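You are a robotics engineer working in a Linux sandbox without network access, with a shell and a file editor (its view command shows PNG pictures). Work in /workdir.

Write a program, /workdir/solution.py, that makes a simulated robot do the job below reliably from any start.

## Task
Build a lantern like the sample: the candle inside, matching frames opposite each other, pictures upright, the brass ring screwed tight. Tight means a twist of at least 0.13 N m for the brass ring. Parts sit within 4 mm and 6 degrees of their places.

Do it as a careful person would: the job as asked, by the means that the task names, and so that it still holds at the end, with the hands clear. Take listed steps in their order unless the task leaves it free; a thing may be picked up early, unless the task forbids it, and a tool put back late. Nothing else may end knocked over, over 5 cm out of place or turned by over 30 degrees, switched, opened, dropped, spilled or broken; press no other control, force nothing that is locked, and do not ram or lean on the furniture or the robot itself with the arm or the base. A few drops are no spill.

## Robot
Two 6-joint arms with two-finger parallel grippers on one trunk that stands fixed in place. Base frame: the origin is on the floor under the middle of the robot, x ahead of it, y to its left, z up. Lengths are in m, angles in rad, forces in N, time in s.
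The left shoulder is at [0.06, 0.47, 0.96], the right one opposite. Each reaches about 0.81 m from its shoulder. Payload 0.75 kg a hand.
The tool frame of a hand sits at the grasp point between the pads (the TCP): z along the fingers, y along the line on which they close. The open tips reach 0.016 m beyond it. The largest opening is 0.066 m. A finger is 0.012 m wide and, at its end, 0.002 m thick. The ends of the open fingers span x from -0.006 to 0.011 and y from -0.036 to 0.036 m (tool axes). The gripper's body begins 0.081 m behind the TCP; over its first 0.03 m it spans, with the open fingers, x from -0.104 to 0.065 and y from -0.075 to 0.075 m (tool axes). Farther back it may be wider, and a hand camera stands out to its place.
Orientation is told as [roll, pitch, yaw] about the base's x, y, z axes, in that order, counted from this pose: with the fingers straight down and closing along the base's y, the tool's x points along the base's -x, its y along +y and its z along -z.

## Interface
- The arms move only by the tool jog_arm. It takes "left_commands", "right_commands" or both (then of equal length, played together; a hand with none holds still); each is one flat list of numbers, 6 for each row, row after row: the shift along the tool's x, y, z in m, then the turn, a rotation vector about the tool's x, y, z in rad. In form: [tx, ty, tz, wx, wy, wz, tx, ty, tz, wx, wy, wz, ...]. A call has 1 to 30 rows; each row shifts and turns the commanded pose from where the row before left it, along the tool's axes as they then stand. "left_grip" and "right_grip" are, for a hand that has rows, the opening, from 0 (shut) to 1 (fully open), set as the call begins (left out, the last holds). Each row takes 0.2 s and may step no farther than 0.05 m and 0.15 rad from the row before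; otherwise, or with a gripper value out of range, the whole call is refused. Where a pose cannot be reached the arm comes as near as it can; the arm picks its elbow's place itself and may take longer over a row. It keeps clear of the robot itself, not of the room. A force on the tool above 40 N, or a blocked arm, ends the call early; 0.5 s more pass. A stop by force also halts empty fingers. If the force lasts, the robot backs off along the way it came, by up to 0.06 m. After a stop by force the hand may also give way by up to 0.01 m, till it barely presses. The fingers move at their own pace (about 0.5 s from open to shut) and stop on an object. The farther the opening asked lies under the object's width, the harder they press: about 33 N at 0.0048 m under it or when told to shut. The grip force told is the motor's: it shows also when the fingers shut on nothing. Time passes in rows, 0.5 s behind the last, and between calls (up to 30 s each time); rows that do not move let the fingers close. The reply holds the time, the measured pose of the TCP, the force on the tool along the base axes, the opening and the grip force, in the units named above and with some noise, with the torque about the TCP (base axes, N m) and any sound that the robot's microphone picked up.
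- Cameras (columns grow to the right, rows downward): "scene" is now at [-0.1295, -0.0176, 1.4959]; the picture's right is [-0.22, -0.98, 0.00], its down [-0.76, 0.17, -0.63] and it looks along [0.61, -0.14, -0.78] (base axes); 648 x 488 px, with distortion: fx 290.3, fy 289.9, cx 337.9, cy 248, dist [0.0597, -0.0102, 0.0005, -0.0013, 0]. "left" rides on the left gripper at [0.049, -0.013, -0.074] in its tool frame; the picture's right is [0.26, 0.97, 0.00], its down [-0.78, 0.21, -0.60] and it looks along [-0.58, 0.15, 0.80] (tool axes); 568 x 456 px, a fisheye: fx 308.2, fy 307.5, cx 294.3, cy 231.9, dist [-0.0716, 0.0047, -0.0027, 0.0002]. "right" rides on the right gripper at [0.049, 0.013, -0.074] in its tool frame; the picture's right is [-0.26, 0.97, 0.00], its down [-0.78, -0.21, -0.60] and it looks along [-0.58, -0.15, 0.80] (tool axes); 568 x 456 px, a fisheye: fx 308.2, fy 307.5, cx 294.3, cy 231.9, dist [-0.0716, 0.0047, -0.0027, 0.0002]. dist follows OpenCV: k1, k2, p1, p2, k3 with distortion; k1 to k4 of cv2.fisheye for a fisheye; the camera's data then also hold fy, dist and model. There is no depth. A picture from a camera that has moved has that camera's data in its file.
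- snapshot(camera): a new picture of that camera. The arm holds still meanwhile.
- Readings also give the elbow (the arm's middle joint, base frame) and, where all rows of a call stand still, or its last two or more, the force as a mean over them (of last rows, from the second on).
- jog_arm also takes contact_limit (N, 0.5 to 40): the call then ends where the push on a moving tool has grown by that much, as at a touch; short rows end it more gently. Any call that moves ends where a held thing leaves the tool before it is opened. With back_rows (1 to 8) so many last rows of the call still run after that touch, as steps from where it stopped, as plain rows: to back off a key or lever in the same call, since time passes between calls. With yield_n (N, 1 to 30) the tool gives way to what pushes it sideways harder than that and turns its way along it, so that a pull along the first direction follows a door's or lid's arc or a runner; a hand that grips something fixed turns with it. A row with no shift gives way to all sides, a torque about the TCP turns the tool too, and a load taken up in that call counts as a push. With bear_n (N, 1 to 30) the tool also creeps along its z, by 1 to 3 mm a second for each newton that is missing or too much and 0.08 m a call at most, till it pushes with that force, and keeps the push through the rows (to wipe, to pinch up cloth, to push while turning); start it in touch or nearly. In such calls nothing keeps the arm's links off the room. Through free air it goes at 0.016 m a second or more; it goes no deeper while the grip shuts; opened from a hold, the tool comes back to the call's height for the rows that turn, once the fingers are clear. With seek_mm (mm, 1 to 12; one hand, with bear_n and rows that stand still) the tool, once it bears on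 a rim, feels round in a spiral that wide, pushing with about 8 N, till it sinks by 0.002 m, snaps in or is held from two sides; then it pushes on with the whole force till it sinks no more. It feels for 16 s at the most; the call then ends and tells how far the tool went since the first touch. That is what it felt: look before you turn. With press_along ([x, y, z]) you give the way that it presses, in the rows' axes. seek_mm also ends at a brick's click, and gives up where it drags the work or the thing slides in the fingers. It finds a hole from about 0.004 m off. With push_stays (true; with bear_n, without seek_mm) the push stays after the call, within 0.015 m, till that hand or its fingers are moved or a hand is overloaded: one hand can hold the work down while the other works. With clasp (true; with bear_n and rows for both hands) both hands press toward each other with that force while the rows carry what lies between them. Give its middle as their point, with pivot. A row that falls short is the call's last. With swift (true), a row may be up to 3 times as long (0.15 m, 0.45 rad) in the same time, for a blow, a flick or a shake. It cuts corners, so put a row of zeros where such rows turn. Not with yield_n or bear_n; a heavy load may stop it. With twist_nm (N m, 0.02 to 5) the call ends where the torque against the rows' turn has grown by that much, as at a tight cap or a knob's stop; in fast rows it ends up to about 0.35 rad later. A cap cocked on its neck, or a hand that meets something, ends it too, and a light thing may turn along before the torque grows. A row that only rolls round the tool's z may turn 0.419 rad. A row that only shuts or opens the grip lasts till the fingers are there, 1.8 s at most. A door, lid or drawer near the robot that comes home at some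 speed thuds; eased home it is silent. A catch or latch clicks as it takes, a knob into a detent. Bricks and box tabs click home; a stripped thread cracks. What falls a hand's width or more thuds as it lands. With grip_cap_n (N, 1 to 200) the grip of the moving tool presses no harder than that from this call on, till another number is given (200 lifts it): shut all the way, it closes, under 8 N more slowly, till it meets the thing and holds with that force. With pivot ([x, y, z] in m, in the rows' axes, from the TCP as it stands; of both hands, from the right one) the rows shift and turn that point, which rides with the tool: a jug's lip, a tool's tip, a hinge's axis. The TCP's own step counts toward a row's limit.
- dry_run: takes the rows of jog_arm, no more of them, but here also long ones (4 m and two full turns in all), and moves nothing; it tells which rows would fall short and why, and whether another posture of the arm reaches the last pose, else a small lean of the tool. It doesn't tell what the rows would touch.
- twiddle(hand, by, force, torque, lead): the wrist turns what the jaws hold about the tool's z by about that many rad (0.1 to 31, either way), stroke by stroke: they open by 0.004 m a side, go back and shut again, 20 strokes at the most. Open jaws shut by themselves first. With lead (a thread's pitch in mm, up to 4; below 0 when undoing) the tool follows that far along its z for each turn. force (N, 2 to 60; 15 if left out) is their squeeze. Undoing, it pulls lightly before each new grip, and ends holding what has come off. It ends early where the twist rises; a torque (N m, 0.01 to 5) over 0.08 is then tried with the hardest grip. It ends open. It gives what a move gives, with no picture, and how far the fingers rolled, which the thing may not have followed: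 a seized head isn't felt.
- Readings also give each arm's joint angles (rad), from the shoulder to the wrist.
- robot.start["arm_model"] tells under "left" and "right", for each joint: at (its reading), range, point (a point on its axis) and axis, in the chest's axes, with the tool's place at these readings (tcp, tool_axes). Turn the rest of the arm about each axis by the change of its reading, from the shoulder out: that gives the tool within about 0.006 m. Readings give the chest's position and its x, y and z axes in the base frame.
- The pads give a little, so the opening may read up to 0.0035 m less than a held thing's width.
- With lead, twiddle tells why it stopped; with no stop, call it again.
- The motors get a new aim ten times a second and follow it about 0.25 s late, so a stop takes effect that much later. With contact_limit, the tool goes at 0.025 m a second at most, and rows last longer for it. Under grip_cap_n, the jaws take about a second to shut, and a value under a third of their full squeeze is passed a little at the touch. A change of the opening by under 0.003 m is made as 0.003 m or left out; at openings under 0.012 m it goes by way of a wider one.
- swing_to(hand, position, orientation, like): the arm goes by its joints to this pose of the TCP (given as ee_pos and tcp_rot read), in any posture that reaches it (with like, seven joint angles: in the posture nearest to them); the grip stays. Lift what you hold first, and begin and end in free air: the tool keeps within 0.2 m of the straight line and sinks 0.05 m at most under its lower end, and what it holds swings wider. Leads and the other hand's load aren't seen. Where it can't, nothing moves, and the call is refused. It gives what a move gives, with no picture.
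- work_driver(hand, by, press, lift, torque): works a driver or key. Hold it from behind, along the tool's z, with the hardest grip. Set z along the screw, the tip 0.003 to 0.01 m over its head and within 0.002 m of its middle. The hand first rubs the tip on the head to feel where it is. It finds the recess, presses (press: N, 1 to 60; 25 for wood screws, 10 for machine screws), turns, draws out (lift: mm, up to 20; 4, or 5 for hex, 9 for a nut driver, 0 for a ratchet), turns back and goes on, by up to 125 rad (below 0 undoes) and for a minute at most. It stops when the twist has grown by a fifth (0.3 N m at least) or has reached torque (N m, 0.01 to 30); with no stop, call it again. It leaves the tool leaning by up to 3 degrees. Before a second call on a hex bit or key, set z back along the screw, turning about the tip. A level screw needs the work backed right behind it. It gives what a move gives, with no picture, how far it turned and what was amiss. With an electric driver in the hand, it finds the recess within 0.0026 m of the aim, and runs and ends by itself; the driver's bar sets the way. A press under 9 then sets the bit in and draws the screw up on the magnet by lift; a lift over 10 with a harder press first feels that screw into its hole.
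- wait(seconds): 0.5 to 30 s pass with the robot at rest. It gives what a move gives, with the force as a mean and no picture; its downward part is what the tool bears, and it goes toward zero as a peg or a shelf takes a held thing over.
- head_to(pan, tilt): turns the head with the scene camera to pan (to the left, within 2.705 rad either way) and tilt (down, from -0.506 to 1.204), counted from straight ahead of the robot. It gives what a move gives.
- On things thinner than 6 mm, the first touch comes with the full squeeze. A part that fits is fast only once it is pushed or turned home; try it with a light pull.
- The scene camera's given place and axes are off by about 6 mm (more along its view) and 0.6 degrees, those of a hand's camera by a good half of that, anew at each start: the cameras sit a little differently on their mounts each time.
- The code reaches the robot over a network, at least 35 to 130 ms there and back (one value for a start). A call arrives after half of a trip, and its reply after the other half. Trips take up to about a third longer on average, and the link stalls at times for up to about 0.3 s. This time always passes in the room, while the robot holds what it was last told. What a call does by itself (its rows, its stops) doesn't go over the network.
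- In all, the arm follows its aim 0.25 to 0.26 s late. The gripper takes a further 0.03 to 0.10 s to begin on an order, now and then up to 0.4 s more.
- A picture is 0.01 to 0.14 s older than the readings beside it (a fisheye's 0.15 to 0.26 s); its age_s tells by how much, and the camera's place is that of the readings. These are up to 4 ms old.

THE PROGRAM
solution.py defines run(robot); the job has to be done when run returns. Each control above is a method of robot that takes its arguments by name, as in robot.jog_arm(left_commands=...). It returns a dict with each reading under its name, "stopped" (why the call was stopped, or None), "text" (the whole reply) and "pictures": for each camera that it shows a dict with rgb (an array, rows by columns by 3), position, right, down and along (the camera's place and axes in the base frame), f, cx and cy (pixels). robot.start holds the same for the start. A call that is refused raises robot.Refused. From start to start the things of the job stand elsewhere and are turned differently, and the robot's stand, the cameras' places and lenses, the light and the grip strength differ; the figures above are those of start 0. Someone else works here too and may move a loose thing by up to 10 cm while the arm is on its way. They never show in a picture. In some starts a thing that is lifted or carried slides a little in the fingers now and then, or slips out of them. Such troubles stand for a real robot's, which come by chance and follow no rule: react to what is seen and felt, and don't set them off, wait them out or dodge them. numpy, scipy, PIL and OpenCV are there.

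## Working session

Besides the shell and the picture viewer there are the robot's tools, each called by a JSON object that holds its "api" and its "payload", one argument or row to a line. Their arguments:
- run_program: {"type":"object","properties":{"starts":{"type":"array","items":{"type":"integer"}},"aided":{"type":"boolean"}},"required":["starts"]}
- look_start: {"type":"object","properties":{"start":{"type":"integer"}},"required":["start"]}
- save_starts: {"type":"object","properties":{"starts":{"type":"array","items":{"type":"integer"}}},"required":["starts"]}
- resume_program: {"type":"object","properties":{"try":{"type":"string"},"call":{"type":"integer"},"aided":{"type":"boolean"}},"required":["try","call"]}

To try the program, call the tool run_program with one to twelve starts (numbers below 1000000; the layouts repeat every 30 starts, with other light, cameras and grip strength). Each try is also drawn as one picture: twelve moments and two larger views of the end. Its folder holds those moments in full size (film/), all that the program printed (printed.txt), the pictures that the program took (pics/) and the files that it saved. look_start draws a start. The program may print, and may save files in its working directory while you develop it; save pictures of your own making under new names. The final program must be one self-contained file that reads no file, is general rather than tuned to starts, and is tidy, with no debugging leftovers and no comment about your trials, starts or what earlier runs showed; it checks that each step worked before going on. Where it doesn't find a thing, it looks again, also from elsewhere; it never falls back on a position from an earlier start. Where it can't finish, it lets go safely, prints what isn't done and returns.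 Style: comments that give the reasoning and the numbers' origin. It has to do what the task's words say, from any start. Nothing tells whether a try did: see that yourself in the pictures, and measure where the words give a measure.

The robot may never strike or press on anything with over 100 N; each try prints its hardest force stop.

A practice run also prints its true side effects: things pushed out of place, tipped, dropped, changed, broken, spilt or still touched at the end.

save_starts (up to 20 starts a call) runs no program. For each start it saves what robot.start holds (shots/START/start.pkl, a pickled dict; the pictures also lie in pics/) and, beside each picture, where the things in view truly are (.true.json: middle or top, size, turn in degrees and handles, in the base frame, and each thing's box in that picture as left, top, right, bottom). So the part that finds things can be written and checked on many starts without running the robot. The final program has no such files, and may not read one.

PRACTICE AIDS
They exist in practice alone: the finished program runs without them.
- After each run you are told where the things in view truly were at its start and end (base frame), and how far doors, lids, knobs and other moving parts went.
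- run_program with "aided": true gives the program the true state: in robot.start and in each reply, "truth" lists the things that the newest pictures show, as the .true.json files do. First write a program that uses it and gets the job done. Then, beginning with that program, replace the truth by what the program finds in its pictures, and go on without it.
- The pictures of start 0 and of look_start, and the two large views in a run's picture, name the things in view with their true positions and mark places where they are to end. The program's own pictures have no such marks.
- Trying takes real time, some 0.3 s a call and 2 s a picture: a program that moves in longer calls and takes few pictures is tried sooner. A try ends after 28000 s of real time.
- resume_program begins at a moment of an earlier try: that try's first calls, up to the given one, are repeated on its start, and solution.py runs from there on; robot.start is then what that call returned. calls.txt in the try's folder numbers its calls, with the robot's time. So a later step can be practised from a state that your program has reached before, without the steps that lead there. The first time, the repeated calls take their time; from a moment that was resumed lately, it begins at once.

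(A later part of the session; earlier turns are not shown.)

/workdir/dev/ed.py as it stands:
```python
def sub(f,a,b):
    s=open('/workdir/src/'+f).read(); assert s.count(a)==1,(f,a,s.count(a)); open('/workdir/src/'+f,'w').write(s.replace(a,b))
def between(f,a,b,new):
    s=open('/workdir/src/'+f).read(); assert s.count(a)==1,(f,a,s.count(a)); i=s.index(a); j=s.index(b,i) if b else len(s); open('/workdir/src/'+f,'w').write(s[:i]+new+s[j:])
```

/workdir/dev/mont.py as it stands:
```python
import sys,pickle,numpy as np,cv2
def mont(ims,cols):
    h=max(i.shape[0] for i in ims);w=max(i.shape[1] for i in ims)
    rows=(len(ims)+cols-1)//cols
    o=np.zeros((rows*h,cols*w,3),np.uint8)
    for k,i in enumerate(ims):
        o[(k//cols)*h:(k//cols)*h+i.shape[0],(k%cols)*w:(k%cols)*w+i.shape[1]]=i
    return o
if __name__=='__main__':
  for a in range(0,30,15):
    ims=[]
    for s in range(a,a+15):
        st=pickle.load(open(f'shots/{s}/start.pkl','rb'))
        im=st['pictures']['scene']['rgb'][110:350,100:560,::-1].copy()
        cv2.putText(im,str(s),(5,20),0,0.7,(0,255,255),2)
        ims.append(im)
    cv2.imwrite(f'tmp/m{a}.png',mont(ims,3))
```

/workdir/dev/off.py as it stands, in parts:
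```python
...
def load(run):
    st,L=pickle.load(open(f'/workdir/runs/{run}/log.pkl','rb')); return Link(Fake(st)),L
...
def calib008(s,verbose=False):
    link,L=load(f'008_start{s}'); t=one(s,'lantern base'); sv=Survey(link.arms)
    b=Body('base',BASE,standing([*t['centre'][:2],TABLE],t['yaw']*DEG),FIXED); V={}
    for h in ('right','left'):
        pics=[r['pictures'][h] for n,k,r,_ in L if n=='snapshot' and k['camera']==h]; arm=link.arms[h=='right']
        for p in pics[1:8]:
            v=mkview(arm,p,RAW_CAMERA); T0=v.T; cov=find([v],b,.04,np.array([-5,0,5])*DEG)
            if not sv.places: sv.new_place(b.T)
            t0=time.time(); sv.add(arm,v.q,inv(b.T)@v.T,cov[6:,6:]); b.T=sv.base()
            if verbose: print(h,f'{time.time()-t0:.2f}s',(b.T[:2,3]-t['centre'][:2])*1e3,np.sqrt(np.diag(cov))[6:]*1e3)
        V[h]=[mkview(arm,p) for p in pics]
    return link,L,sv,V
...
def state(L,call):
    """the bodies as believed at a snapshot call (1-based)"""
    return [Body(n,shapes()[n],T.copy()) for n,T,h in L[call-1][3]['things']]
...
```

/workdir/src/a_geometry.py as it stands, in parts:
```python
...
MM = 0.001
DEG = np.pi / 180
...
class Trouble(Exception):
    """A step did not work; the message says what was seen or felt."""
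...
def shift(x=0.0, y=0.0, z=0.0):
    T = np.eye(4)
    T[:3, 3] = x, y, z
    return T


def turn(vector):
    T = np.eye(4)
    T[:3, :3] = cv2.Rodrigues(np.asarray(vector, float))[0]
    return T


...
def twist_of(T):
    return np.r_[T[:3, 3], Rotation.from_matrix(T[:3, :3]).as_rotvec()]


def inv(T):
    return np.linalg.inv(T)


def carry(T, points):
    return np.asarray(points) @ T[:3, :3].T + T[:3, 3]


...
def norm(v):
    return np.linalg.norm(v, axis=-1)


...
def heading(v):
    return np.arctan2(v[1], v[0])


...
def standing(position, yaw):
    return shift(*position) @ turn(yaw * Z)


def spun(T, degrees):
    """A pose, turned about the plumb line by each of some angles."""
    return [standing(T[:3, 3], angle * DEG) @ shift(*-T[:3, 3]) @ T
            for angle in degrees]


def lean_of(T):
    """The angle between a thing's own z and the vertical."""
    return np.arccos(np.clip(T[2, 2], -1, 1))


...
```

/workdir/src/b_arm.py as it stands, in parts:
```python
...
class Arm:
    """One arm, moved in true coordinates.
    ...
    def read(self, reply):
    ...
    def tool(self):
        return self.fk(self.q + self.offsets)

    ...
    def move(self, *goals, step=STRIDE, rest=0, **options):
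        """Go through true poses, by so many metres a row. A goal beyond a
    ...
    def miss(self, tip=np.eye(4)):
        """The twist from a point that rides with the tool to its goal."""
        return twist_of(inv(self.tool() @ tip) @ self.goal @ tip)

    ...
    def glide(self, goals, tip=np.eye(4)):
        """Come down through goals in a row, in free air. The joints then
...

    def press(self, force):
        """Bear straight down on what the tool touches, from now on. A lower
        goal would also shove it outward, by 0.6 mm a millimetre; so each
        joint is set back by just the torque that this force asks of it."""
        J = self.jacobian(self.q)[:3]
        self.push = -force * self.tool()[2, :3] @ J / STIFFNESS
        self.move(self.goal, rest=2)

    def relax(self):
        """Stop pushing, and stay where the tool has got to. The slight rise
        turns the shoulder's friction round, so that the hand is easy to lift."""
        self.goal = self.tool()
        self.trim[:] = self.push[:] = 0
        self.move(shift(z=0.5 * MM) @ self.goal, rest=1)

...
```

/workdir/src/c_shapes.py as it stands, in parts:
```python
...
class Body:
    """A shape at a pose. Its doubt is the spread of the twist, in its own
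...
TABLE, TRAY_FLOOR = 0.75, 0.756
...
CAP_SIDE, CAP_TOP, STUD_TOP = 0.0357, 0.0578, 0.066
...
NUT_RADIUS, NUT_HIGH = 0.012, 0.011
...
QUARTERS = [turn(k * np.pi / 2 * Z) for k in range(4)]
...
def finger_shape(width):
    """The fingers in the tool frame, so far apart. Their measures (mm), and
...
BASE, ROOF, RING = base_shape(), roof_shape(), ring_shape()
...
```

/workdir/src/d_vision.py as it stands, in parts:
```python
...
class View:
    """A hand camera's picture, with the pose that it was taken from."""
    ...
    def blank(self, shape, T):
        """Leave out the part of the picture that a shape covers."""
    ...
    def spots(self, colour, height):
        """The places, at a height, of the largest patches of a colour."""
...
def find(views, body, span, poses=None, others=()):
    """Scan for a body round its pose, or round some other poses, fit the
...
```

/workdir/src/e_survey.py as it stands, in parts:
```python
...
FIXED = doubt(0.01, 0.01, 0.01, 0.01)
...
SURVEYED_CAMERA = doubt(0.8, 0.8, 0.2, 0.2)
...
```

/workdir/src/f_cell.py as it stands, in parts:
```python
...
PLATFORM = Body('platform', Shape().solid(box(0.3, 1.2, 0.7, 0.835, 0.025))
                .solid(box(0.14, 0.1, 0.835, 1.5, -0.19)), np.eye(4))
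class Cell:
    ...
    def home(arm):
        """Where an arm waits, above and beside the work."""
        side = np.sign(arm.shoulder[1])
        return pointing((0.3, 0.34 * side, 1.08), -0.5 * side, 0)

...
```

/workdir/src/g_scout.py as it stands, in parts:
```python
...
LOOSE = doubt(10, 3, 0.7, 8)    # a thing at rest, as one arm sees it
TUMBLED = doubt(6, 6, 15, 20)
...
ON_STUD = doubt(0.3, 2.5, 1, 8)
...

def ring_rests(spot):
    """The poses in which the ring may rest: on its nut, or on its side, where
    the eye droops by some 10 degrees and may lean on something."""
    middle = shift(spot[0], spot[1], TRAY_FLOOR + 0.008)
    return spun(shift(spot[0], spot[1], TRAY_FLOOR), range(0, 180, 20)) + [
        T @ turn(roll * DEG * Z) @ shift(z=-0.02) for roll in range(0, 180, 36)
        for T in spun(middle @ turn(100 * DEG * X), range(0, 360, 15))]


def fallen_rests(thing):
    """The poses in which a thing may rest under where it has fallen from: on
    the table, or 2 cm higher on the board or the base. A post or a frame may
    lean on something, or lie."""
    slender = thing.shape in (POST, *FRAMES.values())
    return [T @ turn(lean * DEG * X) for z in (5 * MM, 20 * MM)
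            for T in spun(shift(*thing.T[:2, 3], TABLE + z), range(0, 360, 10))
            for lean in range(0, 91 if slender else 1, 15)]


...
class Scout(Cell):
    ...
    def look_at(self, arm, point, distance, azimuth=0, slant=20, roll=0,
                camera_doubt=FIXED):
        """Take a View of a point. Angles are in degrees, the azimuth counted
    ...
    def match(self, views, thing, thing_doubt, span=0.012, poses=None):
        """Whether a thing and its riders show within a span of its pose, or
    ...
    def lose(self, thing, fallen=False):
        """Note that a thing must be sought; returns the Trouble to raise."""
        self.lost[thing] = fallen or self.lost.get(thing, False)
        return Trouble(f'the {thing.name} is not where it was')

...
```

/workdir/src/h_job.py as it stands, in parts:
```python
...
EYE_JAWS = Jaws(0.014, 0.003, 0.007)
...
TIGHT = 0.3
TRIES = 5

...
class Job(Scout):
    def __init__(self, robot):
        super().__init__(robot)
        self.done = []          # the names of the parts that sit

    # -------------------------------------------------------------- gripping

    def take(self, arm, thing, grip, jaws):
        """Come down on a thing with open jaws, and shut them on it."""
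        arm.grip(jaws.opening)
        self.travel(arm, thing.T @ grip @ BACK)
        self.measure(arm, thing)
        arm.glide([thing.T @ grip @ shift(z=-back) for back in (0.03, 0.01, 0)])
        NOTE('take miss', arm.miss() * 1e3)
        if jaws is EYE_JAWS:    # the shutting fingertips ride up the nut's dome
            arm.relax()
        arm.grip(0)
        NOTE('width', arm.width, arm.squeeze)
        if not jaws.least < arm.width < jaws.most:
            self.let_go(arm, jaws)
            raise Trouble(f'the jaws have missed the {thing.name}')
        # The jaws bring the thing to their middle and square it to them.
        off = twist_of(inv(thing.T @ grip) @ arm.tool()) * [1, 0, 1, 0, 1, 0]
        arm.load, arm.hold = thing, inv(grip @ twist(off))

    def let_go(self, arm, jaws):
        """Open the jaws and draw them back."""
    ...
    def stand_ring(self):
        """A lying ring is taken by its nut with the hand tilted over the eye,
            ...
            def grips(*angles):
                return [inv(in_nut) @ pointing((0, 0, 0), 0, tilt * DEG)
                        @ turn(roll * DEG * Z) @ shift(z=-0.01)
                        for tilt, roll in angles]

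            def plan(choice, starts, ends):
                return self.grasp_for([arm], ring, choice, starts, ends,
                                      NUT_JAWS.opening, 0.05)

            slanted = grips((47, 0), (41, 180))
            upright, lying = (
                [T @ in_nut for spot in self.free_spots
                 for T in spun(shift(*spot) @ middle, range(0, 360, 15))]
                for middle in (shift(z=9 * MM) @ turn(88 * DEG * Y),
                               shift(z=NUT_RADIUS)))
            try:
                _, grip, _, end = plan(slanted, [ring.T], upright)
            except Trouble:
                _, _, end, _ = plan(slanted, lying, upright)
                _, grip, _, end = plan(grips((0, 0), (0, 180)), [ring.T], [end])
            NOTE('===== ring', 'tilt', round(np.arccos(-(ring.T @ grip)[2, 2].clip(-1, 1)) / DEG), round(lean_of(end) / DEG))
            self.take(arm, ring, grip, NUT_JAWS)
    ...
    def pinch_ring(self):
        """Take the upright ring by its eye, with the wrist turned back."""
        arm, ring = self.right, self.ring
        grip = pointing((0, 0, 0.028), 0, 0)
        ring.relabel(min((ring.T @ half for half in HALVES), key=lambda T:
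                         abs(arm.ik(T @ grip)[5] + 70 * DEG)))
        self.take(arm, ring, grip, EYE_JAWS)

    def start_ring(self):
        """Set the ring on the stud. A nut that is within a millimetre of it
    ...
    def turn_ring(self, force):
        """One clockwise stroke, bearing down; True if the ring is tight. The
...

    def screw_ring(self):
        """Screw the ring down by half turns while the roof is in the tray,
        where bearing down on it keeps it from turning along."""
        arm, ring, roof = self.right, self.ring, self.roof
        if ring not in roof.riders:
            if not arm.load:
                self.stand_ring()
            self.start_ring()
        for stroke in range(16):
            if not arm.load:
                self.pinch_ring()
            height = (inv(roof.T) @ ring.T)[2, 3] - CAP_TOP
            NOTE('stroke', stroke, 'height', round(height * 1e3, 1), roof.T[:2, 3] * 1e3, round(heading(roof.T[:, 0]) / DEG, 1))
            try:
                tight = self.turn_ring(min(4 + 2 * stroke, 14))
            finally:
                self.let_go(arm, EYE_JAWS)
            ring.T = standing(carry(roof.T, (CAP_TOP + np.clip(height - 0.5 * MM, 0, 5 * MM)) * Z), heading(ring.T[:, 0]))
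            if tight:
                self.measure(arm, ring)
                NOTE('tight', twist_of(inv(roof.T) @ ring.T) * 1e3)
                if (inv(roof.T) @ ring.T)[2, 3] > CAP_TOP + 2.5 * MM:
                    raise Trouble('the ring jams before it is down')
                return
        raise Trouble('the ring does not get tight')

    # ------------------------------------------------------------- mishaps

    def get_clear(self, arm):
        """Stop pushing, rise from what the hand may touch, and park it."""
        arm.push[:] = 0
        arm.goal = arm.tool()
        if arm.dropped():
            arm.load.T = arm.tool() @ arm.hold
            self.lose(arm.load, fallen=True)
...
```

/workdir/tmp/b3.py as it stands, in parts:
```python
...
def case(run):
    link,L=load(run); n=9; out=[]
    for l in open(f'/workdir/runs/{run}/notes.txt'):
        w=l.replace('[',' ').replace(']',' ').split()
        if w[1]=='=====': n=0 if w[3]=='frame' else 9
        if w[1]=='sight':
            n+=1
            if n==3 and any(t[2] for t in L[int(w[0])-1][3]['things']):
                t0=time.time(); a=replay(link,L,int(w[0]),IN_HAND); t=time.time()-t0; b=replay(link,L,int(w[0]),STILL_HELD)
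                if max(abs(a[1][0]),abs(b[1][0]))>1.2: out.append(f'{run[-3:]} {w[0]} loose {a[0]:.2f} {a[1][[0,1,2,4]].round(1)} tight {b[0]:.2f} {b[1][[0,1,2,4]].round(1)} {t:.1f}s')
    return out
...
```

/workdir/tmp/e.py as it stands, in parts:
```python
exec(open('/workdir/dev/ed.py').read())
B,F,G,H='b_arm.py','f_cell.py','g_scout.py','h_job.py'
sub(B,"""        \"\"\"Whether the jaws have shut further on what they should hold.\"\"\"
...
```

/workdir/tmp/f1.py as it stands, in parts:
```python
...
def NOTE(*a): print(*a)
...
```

```bash
cd /workdir && ls runs/025_start122 runs/025_start122/film | head -40; cat runs/025_start122/printed.txt; tail -22 runs/025_start122/notes.txt | cut -c1-200; sed -n 1,400p src/c_shapes.py | sed -n '/^class Body/,$p'
```

```text
runs/025_start122:
calls.txt
film
film.png
log.pkl
notes.txt
pics
printed.txt
solution.py

runs/025_start122/film:
00_0s.png
01_43s.png
02_94s.png
03_136s.png
04_191s.png
05_305s.png
06_419s.png
07_637s.png
08_744s.png
09_870s.png
10_1076s.png
11_1229s.png
The lantern is built.
[792] match base 0.74 [ 0.28 -0.48 -1.43 -2.03 -6.2   1.73]
[792] final post 0.62 [-0.11  0.04  0.27  0.92 -2.5  -0.59]
[792] final post 0.8 [ 0.32 -0.04 -0.47 -2.1   0.61 -0.37]
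[792] final post 0.59 [ 0.22  0.23 -0.03  0.02  0.71 -0.33]
[792] final post 0.69 [-0.22 -0.31  0.02 -0.81 -3.7  -1.11]
[792] final green frame 0.8 [-0.14  1.14  0.07 14.62 -0.79 -2.2 ]
[792] final white frame 0.72 [-0.22  0.22  0.15  2.61  4.29  2.36]
[792] final white frame 0.89 [ 0.02  0.9  -0.19  8.04  1.62  2.53]
[792] final green frame 0.73 [-0.31  0.81 -0.22  4.49  1.37  2.21]
[792] ===== roof right tilt 0 0
[796] match roof 0.79 [ 0.07 -0.36  0.23 -1.8  -1.41  1.25]
[799] take miss [ 0.26  0.31 -0.76  2.53  0.08 -1.61]
[800] width 0.0355 32.8
[801] lifted [-0.85  0.43 -2.55] [-0.7  0.  -7.4]
[804] watch False
[808] sight 0.79 [ -1.34  -0.07  -5.1    2.1   21.04 -10.57] 0.68 [-2.    1.75  2.06 -3.12 -4.64 -2.07] [np.float64(0.69)]
[814] sight 0.79 [ 0.09  0.03 -0.01  0.17 -0.09  0.15] 0.69 [ 0.08  0.14 -0.62 -7.66 -5.6  -1.51] [np.float64(0.7)]
[817] hover 0 [ 0.34  0.49  2.49  0.31 -1.91  1.04]
[818] try [-0.11  0.33 -5.62  0.   -1.84  3.48]
[819] try [ 0.55  0.47 -8.73 -1.41 -5.76  7.99]
[825] sight 0.84 [-0.45  0.52 -0.79  3.97 -5.04  8.34] 0.64 [-0.11 -1.19 -0.01 -1.17 -0.94  0.25] [np.float64(0.64)]
[825] final roof 0.84 [ 1.52  0.97 -0.78 -0.67  1.47  8.07]
class Body:
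    """A shape at a pose. Its doubt is the spread of the twist, in its own
    axes, by which that pose may be wrong."""

    def __init__(self, name, shape, T, doubt=None):
        self.name, self.shape, self.doubt = name, shape, doubt
        self.riders = []        # the bodies that stand in it and move with it
        self.support = 0.0      # the share of its edges that a fit has found
        self.relabel(T)

    def relabel(self, T):
        """Call another of a symmetrical body's equal poses its own."""
        self._T = T

    @property
    def T(self):
        return self._T

    @T.setter
    def T(self, T):
        for rider in self.riders:
            rider.T = T @ inv(self._T) @ rider.T
        self._T = T

    def whole(self, doubt):
        """This body and its riders as one."""
        shape = Shape().add(self.shape, np.eye(4))
        for rider in self.riders:
            shape.add(rider.shape, inv(self.T) @ rider.T)
        return Body(self.name, shape, self.T, doubt)

    def gap(self, other):
        """About how far two bodies are apart; below 0 if they overlap."""
        a, b = self.shape, other.shape
        apart = (norm(carry(self.T, a.middle) - carry(other.T, b.middle))
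                 - a.radius - b.radius)
        if apart > 0.04:
            return apart
        T = inv(self.T) @ other.T
        return min(a.outside(carry(T, b.dots)),
                   b.outside(carry(inv(T), a.dots)))


# The parts' measures (m), taken from close pictures. Each has its origin in
# the middle of its underside.
TABLE, TRAY_FLOOR = 0.75, 0.756
BASE_SIDE, BASE_HIGH = 0.136, 0.026
HOLES_AT, HOLE_DEEP = 0.050, 0.012      # sockets and slots, from the middle
POST_SIDE, POST_LONG = 0.016, 0.116
FRAME_WIDE, FRAME_THICK, FRAME_LONG = 0.076, 0.012, 0.114
CANDLE_RADIUS, CANDLE_LONG = 0.019, 0.060
WINDOW, WINDOW_AT = (0.056, 0.086), 0.061
CAP_SIDE, CAP_TOP, STUD_TOP = 0.0357, 0.0578, 0.066
EAVE_AT, CAP_AT, SKIRT_DEEP = 0.0128, 0.0388, 0.008
NUT_RADIUS, NUT_HIGH = 0.012, 0.011
EYE_AT, EYE_RADIUS, WIRE_RADIUS = 0.0295, 0.015, 0.0028
QUARTERS = [turn(k * np.pi / 2 * Z) for k in range(4)]
HALVES = QUARTERS[::2]


def base_shape():
    shape = Shape().solid(box(BASE_SIDE, BASE_SIDE, 0, BASE_HIGH), 'wood')
    for quarter in QUARTERS:
        shape.hole(quarter @ shift(HOLES_AT, HOLES_AT, BASE_HIGH),
                   0.0167, 0.0167, 'wood')
        shape.hole(quarter @ shift(0, HOLES_AT, BASE_HIGH),
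                   0.0767, 0.0127, 'wood')
    shape.rim(0.0196, BASE_HIGH, 1, -1, 'wood')
    return shape


def chamfered(length, width, high):
    """A bar whose ends taper by 1 mm a side over their last 2 mm."""
    return (box(length, width, 2 * MM, high - 2 * MM)
            + box(length - 2 * MM, width - 2 * MM, 0, high))


def frame_shape(colour):
    """Four rails round a clear pane, whose picture hides its middle."""
    whole = Shape().solid(chamfered(FRAME_WIDE, FRAME_THICK, FRAME_LONG), colour)
    shape = Shape()
    shape.points, shape.colours = whole.points, whole.colours
    low, high = WINDOW_AT + np.array([-0.5, 0.5]) * WINDOW[1]
    rail = (FRAME_WIDE - WINDOW[0]) / 2
    for side in (-1, 1):
        shape.hole(shift(0, side * FRAME_THICK / 2, WINDOW_AT)
                   @ turn(-side * np.pi / 2 * X), *WINDOW, colour)
        shape.solid(box(rail, FRAME_THICK, 1 * MM, FRAME_LONG - 1 * MM,
                        side * (FRAME_WIDE - rail) / 2))
    for ends in ((1 * MM, low), (high, FRAME_LONG - 1 * MM)):
        shape.solid(box(FRAME_WIDE, FRAME_THICK, *ends))
    return shape.solid(box(0.036, 1 * MM, low + 0.02, high - 0.02))


def roof_shape():
    shape = Shape().solid(box(0.146, 0.146, EAVE_AT, EAVE_AT)
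                          + box(CAP_SIDE, CAP_SIDE, CAP_AT, CAP_AT), 'red')
    shape.solid(box(0.136, 0.136, 0, EAVE_AT + 1 * MM), 'red')     # the skirt
    shape.solid(box(CAP_SIDE, CAP_SIDE, CAP_AT, CAP_TOP), 'white')
    return shape.solid(box(0.004, 0.004, CAP_TOP, STUD_TOP))


def ring_shape():
    """An eye nut: the eye stands on the nut, in the x-z plane."""
    shape = Shape().cylinder(NUT_RADIUS, 0, NUT_HIGH, 'yellow', 'brass')
    for angle in np.linspace(-70, 250, 28) * DEG:
        out = np.array([np.cos(angle), 0, np.sin(angle)])
        for side in (-1, 1):
            shape.point(EYE_AT * Z + EYE_RADIUS * out, np.cross(Y, out), Z, Z,
                        'brass', side * WIRE_RADIUS)
    # The eye hides nothing of itself, so its solid is a mere leaf.
    return shape.solid([EYE_AT * Z + side * 0.2 * MM * Y
                        + (EYE_RADIUS + WIRE_RADIUS) * level(angle)[[0, 2, 1]]
                        for angle in np.arange(8) * np.pi / 4
                        for side in (-1, 1)])


def finger_shape(width):
    """The fingers in the tool frame, so far apart. Their measures (mm), and
    those of the rest of the hand, are from the other hand's pictures."""
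    shape = Shape()
    for side in (-1, 1):
        shape.solid([(x * MM, side * (width / 2 + y * MM), z * MM)
                     for xs, ys, z in (((-4, 9), (0, 2), 16),
                                       ((-23, 27), (1, 25), -42),
                                       ((-17, 21), (3, 27), -81))
                     for x in xs for y in ys])
    return shape


@functools.lru_cache(None)
def hand_shape(width):
    """The fingers with the rail, the camera, the bracket and the wrist."""
    shape = finger_shape(width)
    for length, wide, low, high, x in ((58, 146, -102, -81, -1),
                                       (28, 52, -88, -66, 52),
                                       (80, 50, -137, -95, -70),
                                       (66, 66, -225, -102, 0)):
        shape.solid(np.array(box(length, wide, low, high, x)) * MM)
    return shape


BASE, ROOF, RING = base_shape(), roof_shape(), ring_shape()
POST = Shape().solid(chamfered(POST_SIDE, POST_SIDE, POST_LONG), 'red')
FRAMES = {colour: frame_shape(colour) for colour in ('white', 'green')}
CANDLE = Shape().cylinder(CANDLE_RADIUS, 0, CANDLE_LONG, 'tan', 'cream', 1 * MM)
# The sample is known by its roof, which its pedestal lifts to this height.
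SAMPLE_ROOF = 0.898
SAMPLE = (Shape().add(ROOF, np.eye(4)).add(RING, shift(z=CAP_TOP))
          .solid(box(0.14, 0.14, TABLE - SAMPLE_ROOF, 0)))
FOREARM_SHAPE = Shape().solid(box(0.07, 0.07, -0.03, FOREARM))
BOARD = Shape().solid(box(0.19, 0.21, 0, 0.018))
# The board's x runs from the frames to the posts, its y along their rows.
POST_PLACES = [shift(0.058, k * 0.052, 0.007) for k in (-1.5, -0.5, 0.5, 1.5)]
FRAME_PLACES = [shift(-0.093) @ place for place in POST_PLACES]
```

```bash
cd /workdir
cat > tmp/p1.py <<'E'
exec(open('/workdir/dev/ed.py').read())
sub('b_arm.py','''    def press(self, force):''','''    def hover(self, goal, height):
        """Feel for something hard that the tool meets at about a goal, and
        come to rest at a height over that touch."""
        self.glide([shift(z=h * MM) @ goal for h in (30, 14, 8)])
        for h in (5, 3, 1, -1):
            self.move(shift(z=h * MM) @ goal, rest=1)
            lag = (self.tool() - self.goal)[2, 3]
            NOTE('feel', h, round(lag * 1e3, 1), self.force[2])
            if lag > 1.5 * MM:
                break
        goal = shift(z=lag + height) @ self.goal
        self.move(shift(z=6 * MM) @ goal)
        self.glide([shift(z=3 * MM) @ goal, goal])

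    def press(self, force):''')
sub('h_job.py','''        arm.glide([thing.T @ grip @ shift(z=-back) for back in (0.03, 0.01, 0)])
        NOTE('take miss', arm.miss() * 1e3)
        if jaws is EYE_JAWS:    # the shutting fingertips ride up the nut's dome
            arm.relax()
''','''        if jaws is EYE_JAWS:
            # The nut's dome rises by 1.5 mm under the shutting fingertips, and
            # 4 mm higher they would pass through the eye.
            arm.hover(thing.T @ grip, 2.5 * MM)
        else:
            arm.glide([thing.T @ grip @ shift(z=-back * MM) for back in (30, 10, 0)])
        NOTE('take miss', arm.miss() * 1e3)
''')
sub('h_job.py','TRIES = 5','TRIES = 8')
between('g_scout.py','def ring_rests','def fallen_rests','''def ring_rests(spot):
    """The poses in which the ring may rest: upright, leaning on something with
    its nut's rim down, or on its side, where the eye droops by 10 degrees."""
    rests = spun(shift(*spot[:2], TRAY_FLOOR), range(0, 180, 20))
    for lean in np.array([35, 65, 100]) * DEG:
        high = NUT_RADIUS * np.sin(lean) + 0.02 * np.cos(lean)
        middle = shift(*spot[:2], TRAY_FLOOR + high) @ turn(lean * X)
        rests += [T @ turn(roll * DEG * Z) @ shift(z=-0.02)
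                  for T in spun(middle, range(0, 360, 15))
                  for roll in range(0, 180, 36)]
    return rests


''')
sub('h_job.py','''            slanted = grips((47, 0), (41, 180))
''','''            # The hand's turn is shared about evenly between its two tilts.
            lean = min(lean_of(ring.T) / DEG, 88)
            slanted = grips((lean / 2 + 3, 0), (lean / 2 - 3, 180))
''')
sub('h_job.py','shift(z=9 * MM) @ turn(88 * DEG * Y)','shift(z=9 * MM) @ turn(lean * DEG * Y)')
between('h_job.py','    def screw_ring','    # ------------------------------------------------------------- mishaps','''    def ring_height(self):
        """How high the nut stands over the cap, as seen from the side. The
        roof may have turned along with the last stroke."""
        ring, roof = self.ring, self.roof
        views = [self.look_at(self.right, ring.T[:3, 3], 0.2, 0, 45)]
        if not (self.match(views, roof, LOOSE, 0.012, spun(roof.T, range(-30, 6, 5)))
                and self.match(views, ring, ON_STUD, 0, spun(ring.T, range(0, 180, 10)))):
            raise self.lose(ring)
        NOTE('tight', twist_of(inv(roof.T) @ ring.T) * 1e3)
        return (inv(roof.T) @ ring.T)[2, 3] - CAP_TOP

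    def screw_ring(self):
        """Screw the ring down by half turns while the roof is in the tray,
        where bearing down on it keeps it from turning along."""
        arm, ring, roof = self.right, self.ring, self.roof
        if ring not in roof.riders:
            self.tight = False
            if not arm.load:
                self.stand_ring()
            self.start_ring()
        for stroke in range(16):
            if self.tight:
                self.tight = self.ring_height() < 2.5 * MM
                if self.tight:
                    return
                raise Trouble('the ring jams before it is down')
            if not arm.load:
                self.pinch_ring()
            height = (inv(roof.T) @ ring.T)[2, 3] - CAP_TOP
            NOTE('stroke', stroke, 'height', round(height * 1e3, 1), roof.T[:2, 3] * 1e3, round(heading(roof.T[:, 0]) / DEG, 1))
            try:
                self.tight = self.turn_ring(min(4 + 2 * stroke, 14))
            finally:
                self.let_go(arm, EYE_JAWS)
            # It stays on the stud, and a stroke brings it about 0.5 mm lower.
            height = np.clip(height - 0.5 * MM, 0, 5 * MM)
            ring.T = standing(carry(roof.T, (CAP_TOP + height) * Z),
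                              heading(ring.T[:, 0]))
        raise Trouble('the ring does not get tight')

''')
sub('h_job.py','''        self.done = []          # the names of the parts that sit
''','''        self.done = []          # the names of the parts that sit
        self.tight = False      # whether the ring has been felt to be tight
''')
E
python3 tmp/p1.py && sed -n '/^def scan/,$p' src/d_vision.py; cat tmp/f1.py; grep -n -E "match ring|^\[[0-9]+\] ring|TROUBLE" runs/025_start116/notes.txt | head -30
```

```text
def scan(views, shape, poses, span, others=()):
    """The likeliest places of a shape that has one of the poses, shifted on
    the table by up to span."""
    step = 0.01 * norm(poses[0][:3, 3] - views[0].T[:3, 3])     # about 3 px
    tile = min(span, 0.04)
    ticks = np.arange(-tile, tile + step / 2, step)
    grid = np.array([(x, y, 0) for x in ticks for y in ticks])
    tiles = int(np.ceil(span / tile - 0.01))
    middles = (2 * np.arange(tiles) - tiles + 1) * tile
    every = len(shape.points) // 250 + 1
    found = []
    for x, y, pose in itertools.product(middles, middles, poses):
        T = shift(x, y) @ pose
        score, shown = np.zeros(len(grid)), np.zeros(len(grid))
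        for view in views:
            P, _, normals, colours, _ = view.outline(shape, T, others, every)
            index = view.index(view.project(
                carry(inv(view.T) @ T, P).astype(np.float32)[:, None]
                + (grid @ view.T[:3, :3]).astype(np.float32)))
            way = np.round(heading(normals.T) * 6 / np.pi).astype(int) % 12
            for colour in set(colours):
                mine = colours == colour
                score += view.edge_maps(colour)[
                    way[mine, None], index[0][mine], index[1][mine]].sum(0)
            shown += 0.7 * view.free[index].sum(0) + 0.3 * len(P)
        score /= shown + 30
        found.append((score.max(), shift(*grid[score.argmax()]) @ T))
    best = []
    for _, T in sorted(found, key=lambda f: -f[0]):
        if len(best) < 4 + len(poses) // 25 and all(
                norm(twist_of(inv(B) @ T) * [1, 1, 1, 0.03, 0.03, 0.03]) > 0.012
                for B in best):
            best.append(T)
    return best


def find(views, body, span, poses=None, others=()):
    """Scan for a body round its pose, or round some other poses, fit the
    likeliest places and keep the best. Returns the fit's covariance."""
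    cameras = [view.T for view in views]
    trials = []
    poses = poses or [body.T]
    for T in scan(views, body.shape, poses, span, others) if span else poses:
        body.T = T
        cov = fit(views, [body], others)
        trials.append((body.support, body.T, cov, [view.T for view in views]))
        for view, T in zip(views, cameras):
            view.T = T
    body.support, body.T, cov, cameras = max(trials, key=lambda t: t[0])
    for view, T in zip(views, cameras):
        view.T = T
    return cov
exec(open('/workdir/dev/off.py').read())
def NOTE(*a): print(*a)
for run,calls,drop in (('023_start113',(173,176),(.265,.252,.78)),('023_start115',(175,178),(.274,.173,.78)),('023_start115',(175,181),(.274,.173,.78)),('023_start116',(183,186),(.267,.17,.78))):
    link,L=load(run); V=[]
    for c,d in zip(calls,(FIXED,OTHER_CAMERA)):
        n,k,r,st=L[c-1]; h=k['camera']; e=st[h]; v=View(r['pictures'][h],e['tool']@e['mount'],d); v.blank(finger_shape(e['width']+2*MM),e['tool']); v.near=[PLATFORM]; V.append(v)
    B=state(L,calls[0]); p=[b for b in B if b.name=='post'][0]; rest=[b for b in B if b is not p]; p.T=shift(*drop); R=fallen_rests(p)
    for n in (1,2):
        for b in rest:
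            if b.name=='post': V[n-1].blank(b.shape,b.T)
        t=time.time(); p.doubt=TUMBLED; find(V[:n],p,.08,R,rest); print(run,n,round(time.time()-t,1),round(p.support,2),carry(p.T,.058*Z)*1e3,lean_of(p.T)/DEG,p.T[:3,0],p.T[:3,1])
    if '116' not in run:
        J=Job(link.robot); J.things=B; J.base=[b for b in B if b.name=='base'][0]
        for a in J.link.arms: e=L[-1][3][a.hand]; a.offsets=e['off']; a.goal=J.home(a)
        how=POST_HANDLING; t=time.time()
        try:
            arm,g,s,e=J.grasp_for(J.link.arms,p,how.grips,[p.T@T for T in how.turns],[J.base.T@QUARTERS[3]@shift(.05,.05,.014)@T for T in how.turns],.04,.05); print(arm.hand,g[:3,3],np.arccos(-g[2,2])/DEG,np.arccos(-(s@g)[2,2])/DEG,time.time()-t)
        except Trouble as e: print(e,time.time()-t)
54:[138] match ring 0.64 [  -3.82   -0.39    0.62  102.55 -167.65 1647.49]
55:[144] match ring 0.77 [ -1.09  -0.32  -2.43  49.43 169.43 -48.  ]
56:[144] ring [ 285.19 -186.71  777.76] 0.3206416987361971
57:[148] match ring 0.6 [ 0.43  0.44 -0.01 12.65 -5.47 -0.69]
61:[154] TROUBLE the right arm was stopped on its way
62:[161] match ring 0.59 [  -14.33    -1.6    -54.57  -379.79 -1835.63  1120.35]
63:[167] match ring 0.5 [  1.18  -2.91   4.45 -15.03 -41.97  49.06]
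64:[167] ring [ 304.4  -222.23  761.06] 101.90302710413845
66:[172] match ring 0.28 [   0.29    1.92   -6.19   -3.89    8.08 -210.58]
67:[172] TROUBLE the ring is not where it was
68:[178] match ring 0.65 [   -8.07     8.73    -2.12   -11.71   543.79 -1549.63]
69:[184] match ring 0.5 [    8.91    10.3      8.81   610.37    58.85 -1152.03]
70:[184] ring [ 305.28 -221.09  764.21] 103.75320572867406
72:[189] match ring 0.31 [-0.17  2.41  0.52 19.39 24.15 -6.63]
73:[189] TROUBLE the ring is not where it was
74:[195] match ring 0.66 [   8.07  -14.27   -0.23 -573.78  -56.99 1153.07]
75:[201] match ring 0.5 [   7.32    7.65    7.46   46.   -474.45 1734.04]
76:[201] ring [ 305.14 -221.81  763.13] 98.4667777509701
78:[206] match ring 0.25 [   1.01    0.95   -4.91   22.86    1.49 -206.51]
79:[206] TROUBLE the ring is not where it was
80:[212] match ring 0.62 [   -4.67     6.96    -3.85    -7.46   398.94 -1793.68]
81:[218] match ring 0.48 [    6.37     7.87     7.25   491.3     26.38 -1115.21]
82:[218] ring [ 305.33 -221.01  764.37] 103.74999963010272
84:[223] match ring 0.29 [-0.24  3.28  0.64 25.57 37.84 -5.6 ]
85:[223] TROUBLE the ring is not where it was
```

```bash
cd /workdir && sed -n '/^def views_of/,$p' dev/off.py | head -30; cat > tmp/f2.py <<'E'
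exec(open('/workdir/dev/off.py').read())
def NOTE(*a): print(*a)
for run in sys.argv[1:]:
    link,L=load(run); k=0
    for l in open(f'/workdir/runs/{run}/notes.txt'):
        w=l.replace('[',' ').replace(']',' ').split()
        if len(w)>2 and w[1]=='ring':
            k+=1
            if k>2: break
            c=int(w[0]); old=[float(x) for x in w[2:6]]
            snaps=[i for i in range(c) if L[i][0]=='snapshot'][-3:]
            V=[]
            for i,d in zip(snaps,(FIXED,SURVEYED_CAMERA,SURVEYED_CAMERA)):
                n,kk,r,st=L[i]; e=st['right']; v=View(r['pictures']['right'],e['tool']@e['mount'],d); v.blank(finger_shape(e['width']+2*MM),e['tool']); v.near=[PLATFORM]; V.append(v)
            rest=[b for b in state(L,snaps[0]+1) if b.name!='ring']
            spot=min(V[0].spots('brass',TRAY_FLOOR+.01),key=lambda s:norm(s[:2]*1e3-old[:2]))
            R=ring_rests(spot); out=[]
            for views in (V[:1],V[1:]):
                b=Body('ring',RING,np.eye(4),TUMBLED); t=time.time(); find(views,b,.016,R,rest)
                out+=[round(b.support,2),carry(b.T,.0237*Z)*1e3,round(lean_of(b.T)/DEG),f'{time.time()-t:.1f}s']
            print(run[-3:],c,np.round(old),'|',*out)
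E
python3 tmp/f2.py 025_start116 025_start115 025_start124 025_start122 025_start121 025_start137
```

```text
def views_of(run):
    """every picture of a run as a View, with the calibration of the run's end"""
    link,L=load(run); V=[]
    for i,(n,k,r,st) in enumerate(L):
        if n=='snapshot' and k['camera']!='scene':
            h=k['camera']; arm=link.arms[h=='right']; e=L[-1][3][h]; arm.offsets,arm.mount=e['off'],e['mount']
            T=arm.fk(st[h]['q']+arm.offsets); v=View(r['pictures'][h],T@arm.mount,SURVEYED_CAMERA); v.blank(finger_shape(st[h]['width']),T); v.tool=T; v.hand=h; v.call=i+1; v.q=st[h]['q']; v.T0=v.T.copy(); v.st=st; V.append(v)
    return link,L,V
def TT(t,z): return standing([*t['centre'][:2],z],t['yaw']*DEG)
def shapes(): return {'base':BASE,'post':POST,'white frame':FRAMES['white'],'green frame':FRAMES['green'],'candle':CANDLE,'roof':ROOF,'ring':RING,'board':BOARD,'sample':SAMPLE}
def state(L,call):
    """the bodies as believed at a snapshot call (1-based)"""
    return [Body(n,shapes()[n],T.copy()) for n,T,h in L[call-1][3]['things']]
def next_state(L,call):
    for i in range(call,len(L)):
        if L[i][0]=='snapshot' and 'things' in L[i][3]: return state(L,i+1)
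def tru(L,call,name): return [t for t in L[call-1][2].get('truth',[]) if name in t['name']]
def crop_at(view,p,half=60,scale=4,im=None):
    u=view.project(carry(inv(view.T),p)[None])[0]
    if im is None: im=cv2.resize((view.rgb-6).clip(0,255).astype(np.uint8)[...,::-1],None,fx=scale,fy=scale,interpolation=cv2.INTER_CUBIC)
    h=half*scale; im=cv2.copyMakeBorder(im,2*h,2*h,2*h,2*h,0); c=(u*scale).astype(int)+2*h
    return im[c[1]-h:c[1]+h,c[0]-h:c[0]+h]
def pair(link,L,V,call):
    """own and side views of a sight whose side snapshot is this call, as the program had them"""
    out=[]
    for c,dbt in ((call-2,FIXED),(call,OTHER_CAMERA)):
        n,k,r,st=L[c-1]; h=k['camera']; e=st[h]; o=st['left' if h=='right' else 'right']
        v=View(r['pictures'][h],e['tool']@e['mount'],dbt); f=Body('fingers',finger_shape(e['width']+2*MM),e['tool'])
        oa=link.arms[h!='right']; oa.load=None; v.near=oa.bodies(o['tool'],o['width']+2*MM)
        if any(h in t[2] for t in st['things']): v.near.append(f)
116 144 [ 285. -187.  778.    0.] | 0.68 [ 283.15 -189.83  783.97] 6 1.3s 0.77 [ 285.19 -186.71  777.76] 0 3.6s
116 167 [ 304. -222.  761.  102.] | 0.71 [ 299.31 -221.82  772.35] 58 1.2s 0.81 [ 299.24 -221.93  777.43] 59 3.5s
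115 132 [ 304. -145.  777.    0.] | 0.61 [ 303.42 -150.55  779.61] 10 1.3s 0.79 [ 303.97 -144.86  777.17] 0 3.3s
124 129 [ 366. -244.  765.   98.] | 0.75 [ 365.33 -243.35  761.55] 98 1.3s 0.87 [ 365.51 -243.82  764.6 ] 98 3.5s
124 155 [ 473. -246.  765.   98.] | 0.81 [ 472.69 -246.49  763.33] 97 1.3s 0.86 [ 472.66 -246.09  764.96] 98 3.5s
122 128 [ 459. -293.  759.   99.] | 0.53 [ 456.2  -294.31  765.17] 97 1.2s 0.77 [ 459.44 -292.51  758.41] 99 3.6s
122 155 [ 385. -262.  778.    1.] | 0.73 [ 380.67 -263.46  779.81] 12 1.3s 0.74 [ 385.1  -261.92  778.22] 1 3.7s
121 130 [ 305. -205.  762.  102.] | 0.82 [ 305.42 -205.25  761.42] 109 1.3s 0.89 [ 305.36 -205.36  762.42] 102 3.6s
121 155 [ 367. -189.  765.   97.] | 0.82 [ 367.15 -188.88  761.37] 96 1.4s 0.89 [ 366.81 -189.09  765.01] 97 3.7s
137 130 [ 323. -258.  765.   99.] | 0.76 [ 324.   -257.37  761.08] 97 1.5s 0.79 [ 323.27 -258.49  765.06] 99 3.9s
137 157 [ 386. -274.  779.    0.] | 0.62 [ 385.99 -273.58  778.42] 1 1.4s 0.7 [ 386.43 -273.84  778.65] 0 3.8s
```

```bash
cd /workdir && cat > tmp/f3.py <<'E'
exec(open('/workdir/dev/off.py').read())
def NOTE(*a): print(*a)
run='025_start116'; link,L=load(run); c=167
snaps=[i for i in range(c) if L[i][0]=='snapshot'][-3:]; V=[]
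for i,d in zip(snaps,(FIXED,SURVEYED_CAMERA,SURVEYED_CAMERA)):
    n,kk,r,st=L[i]; e=st['right']; v=View(r['pictures']['right'],e['tool']@e['mount'],d); v.blank(finger_shape(e['width']+2*MM),e['tool']); v.near=[PLATFORM]; V.append(v)
B=state(L,snaps[0]+1); ring=[b for b in B if b.name=='ring'][0]; roof=[b for b in B if b.name=='roof'][0]; ring.doubt=TUMBLED
find(V[1:],ring,.016,ring_rests(np.array([.3,-.222])),[b for b in B if b is not ring]); print(ring.T, roof.T)
J=Job(link.robot); J.things=B; J.ring=ring; J.roof=roof
for a in J.link.arms: e=L[-1][3][a.hand]; a.offsets=e['off']; a.goal=J.home(a)
tray=max((roof.T@q for q in QUARTERS),key=lambda T:T[0,0]); J.free_spots=[np.r_[carry(tray,(x,.125,0))[:2],TRAY_FLOOR] for x in (0,.04,-.04)]
def take(arm,thing,grip,jaws): print('take',thing.T@grip); raise SystemExit
J.take=take
J.stand_ring()
E
python3 tmp/f3.py; cat dev/dryall.sh; sh dev/dryall.sh 2>&1 | tail -32 | cut -c1-150
```

```text
[[ 0.24 -0.89  0.38  0.29]
 [ 0.62 -0.16 -0.77 -0.2 ]
 [ 0.75  0.42  0.51  0.77]
 [ 0.    0.    0.    1.  ]] [[ 1.   -0.04  0.01  0.33]
 [ 0.04  1.    0.01 -0.31]
 [-0.01 -0.01  1.    0.76]
 [ 0.    0.    0.    1.  ]]
===== ring tilt 27 0
take [[-0.4   0.9  -0.2   0.29]
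 [ 0.8   0.44  0.4  -0.21]
 [ 0.45 -0.   -0.89  0.78]
 [ 0.    0.    0.    1.  ]]
cd /workdir; (python3 dev/dry.py $(seq 0 14) > tmp/d1.txt 2>&1 & python3 dev/dry.py $(seq 15 29) > tmp/d2.txt 2>&1; wait); cat tmp/d1.txt tmp/d2.txt
The lantern is built.
14 calls 530 6.5 candle R 10 0, p L 20 0, p L 0, p L 0, p L 0, f L 15 -2, f L 0, f L 15 -2, f L 0, roof R 20 0,
The lantern is built.
15 calls 528 6.7 candle R 0, p L 10 0, p L 0, p L 0, p L 0, f L 10 -1, f L 0, f L 10 -1, f L 0, roof R 10 0,
The lantern is built.
16 calls 546 7.4 candle R 0, ring 47 16, p R 10 0, p L 10 0, p L 0, p L 0, f L 20 -2, f L 0, f L 20 -2, f L 10 -1, roof R 0,
The lantern is built.
17 calls 553 7.5 candle R 0, ring 47 10, p R 10 0, p L 10 0, p L 10 0, p L 0, f L 25 -3, f L 10 -1, f L 30 -14, f L 10 -1, roof R 0,
The lantern is built.
18 calls 565 7.6 candle R 0, ring 0 98, ring 47 10, p L 10 0, p L 0, p L 0, p L 0, f L 10 -1, f L 0, f L 10 -1, f L 0, roof R 10 0,
The lantern is built.
19 calls 567 7.7 candle R 10 0, ring 0 104, ring 41 16, p L 10 0, p L 0, p L 0, p L 0, f L 10 -1, f L 0, f L 10 -1, f L 0, roof R 15 0,
The lantern is built.
20 calls 533 7.5 candle R 0, ring 47 16, p R 35 0, p L 20 0, p L 20 0, p L 20 0, f L 30 -18, f L 15 -2, f L 35 -19, f L 15 -2, roof R 10 0,
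The lantern is built.
21 calls 531 7.3 candle R 0, p R 0, p R 10 0, p L 10 0, p L 0, f L 25 -13, f L 10 -1, f R 25 -3, f L 15 -2, roof R 0,
The lantern is built.
22 calls 536 7.3 candle R 10 0, ring 47 16, p L 35 0, p L 10 0, p L 10 0, p L 10 0, f L 25 -3, f L 10 -1, f L 25 -3, f L 10 -1, roof R 20 0,
The lantern is built.
23 calls 528 7.1 candle R 10 0, p L 0, p L 0, p L 0, p L 0, f L 0, f L 0, f L 0, f L 0, roof R 15 0,
The lantern is built.
24 calls 509 7.1 candle R 0, p L 10 0, p L 0, p L 0, p L 0, f L 10 -1, f L 0, f L 10 -1, f L 0, roof R 10 0,
The lantern is built.
25 calls 507 6.9 candle R 0, p L 10 0, p L 0, p L 0, p L 0, f L 10 -1, f L 0, f L 10 -1, f L 0, roof R 10 0,
The lantern is built.
26 calls 525 7.0 candle R 0, p L 10 0, p L 0, p L 0, p L 0, f L 10 -1, f L 0, f L 10 -1, f L 0, roof R 10 0,
The lantern is built.
27 calls 528 7.0 candle R 10 0, p L 35 0, p L 10 0, p L 10 0, p L 10 0, f L 25 -3, f L 10 -1, f L 25 -3, f L 10 -1, roof R 20 0,
The lantern is built.
28 calls 572 7.2 candle R 0, ring 0 99, ring 41 11, p L 10 0, p L 0, p L 0, p L 0, f L 10 -1, f L 0, f L 10 -1, f L 0, roof R 10 0,
The lantern is built.
29 calls 547 7.1 candle R 0, ring 0 104, ring 41 16, p L 10 0, p L 0, p L 0, p L 0, f L 10 -1, f L 0, f L 10 -1, f L 0, roof R 10 0,
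```

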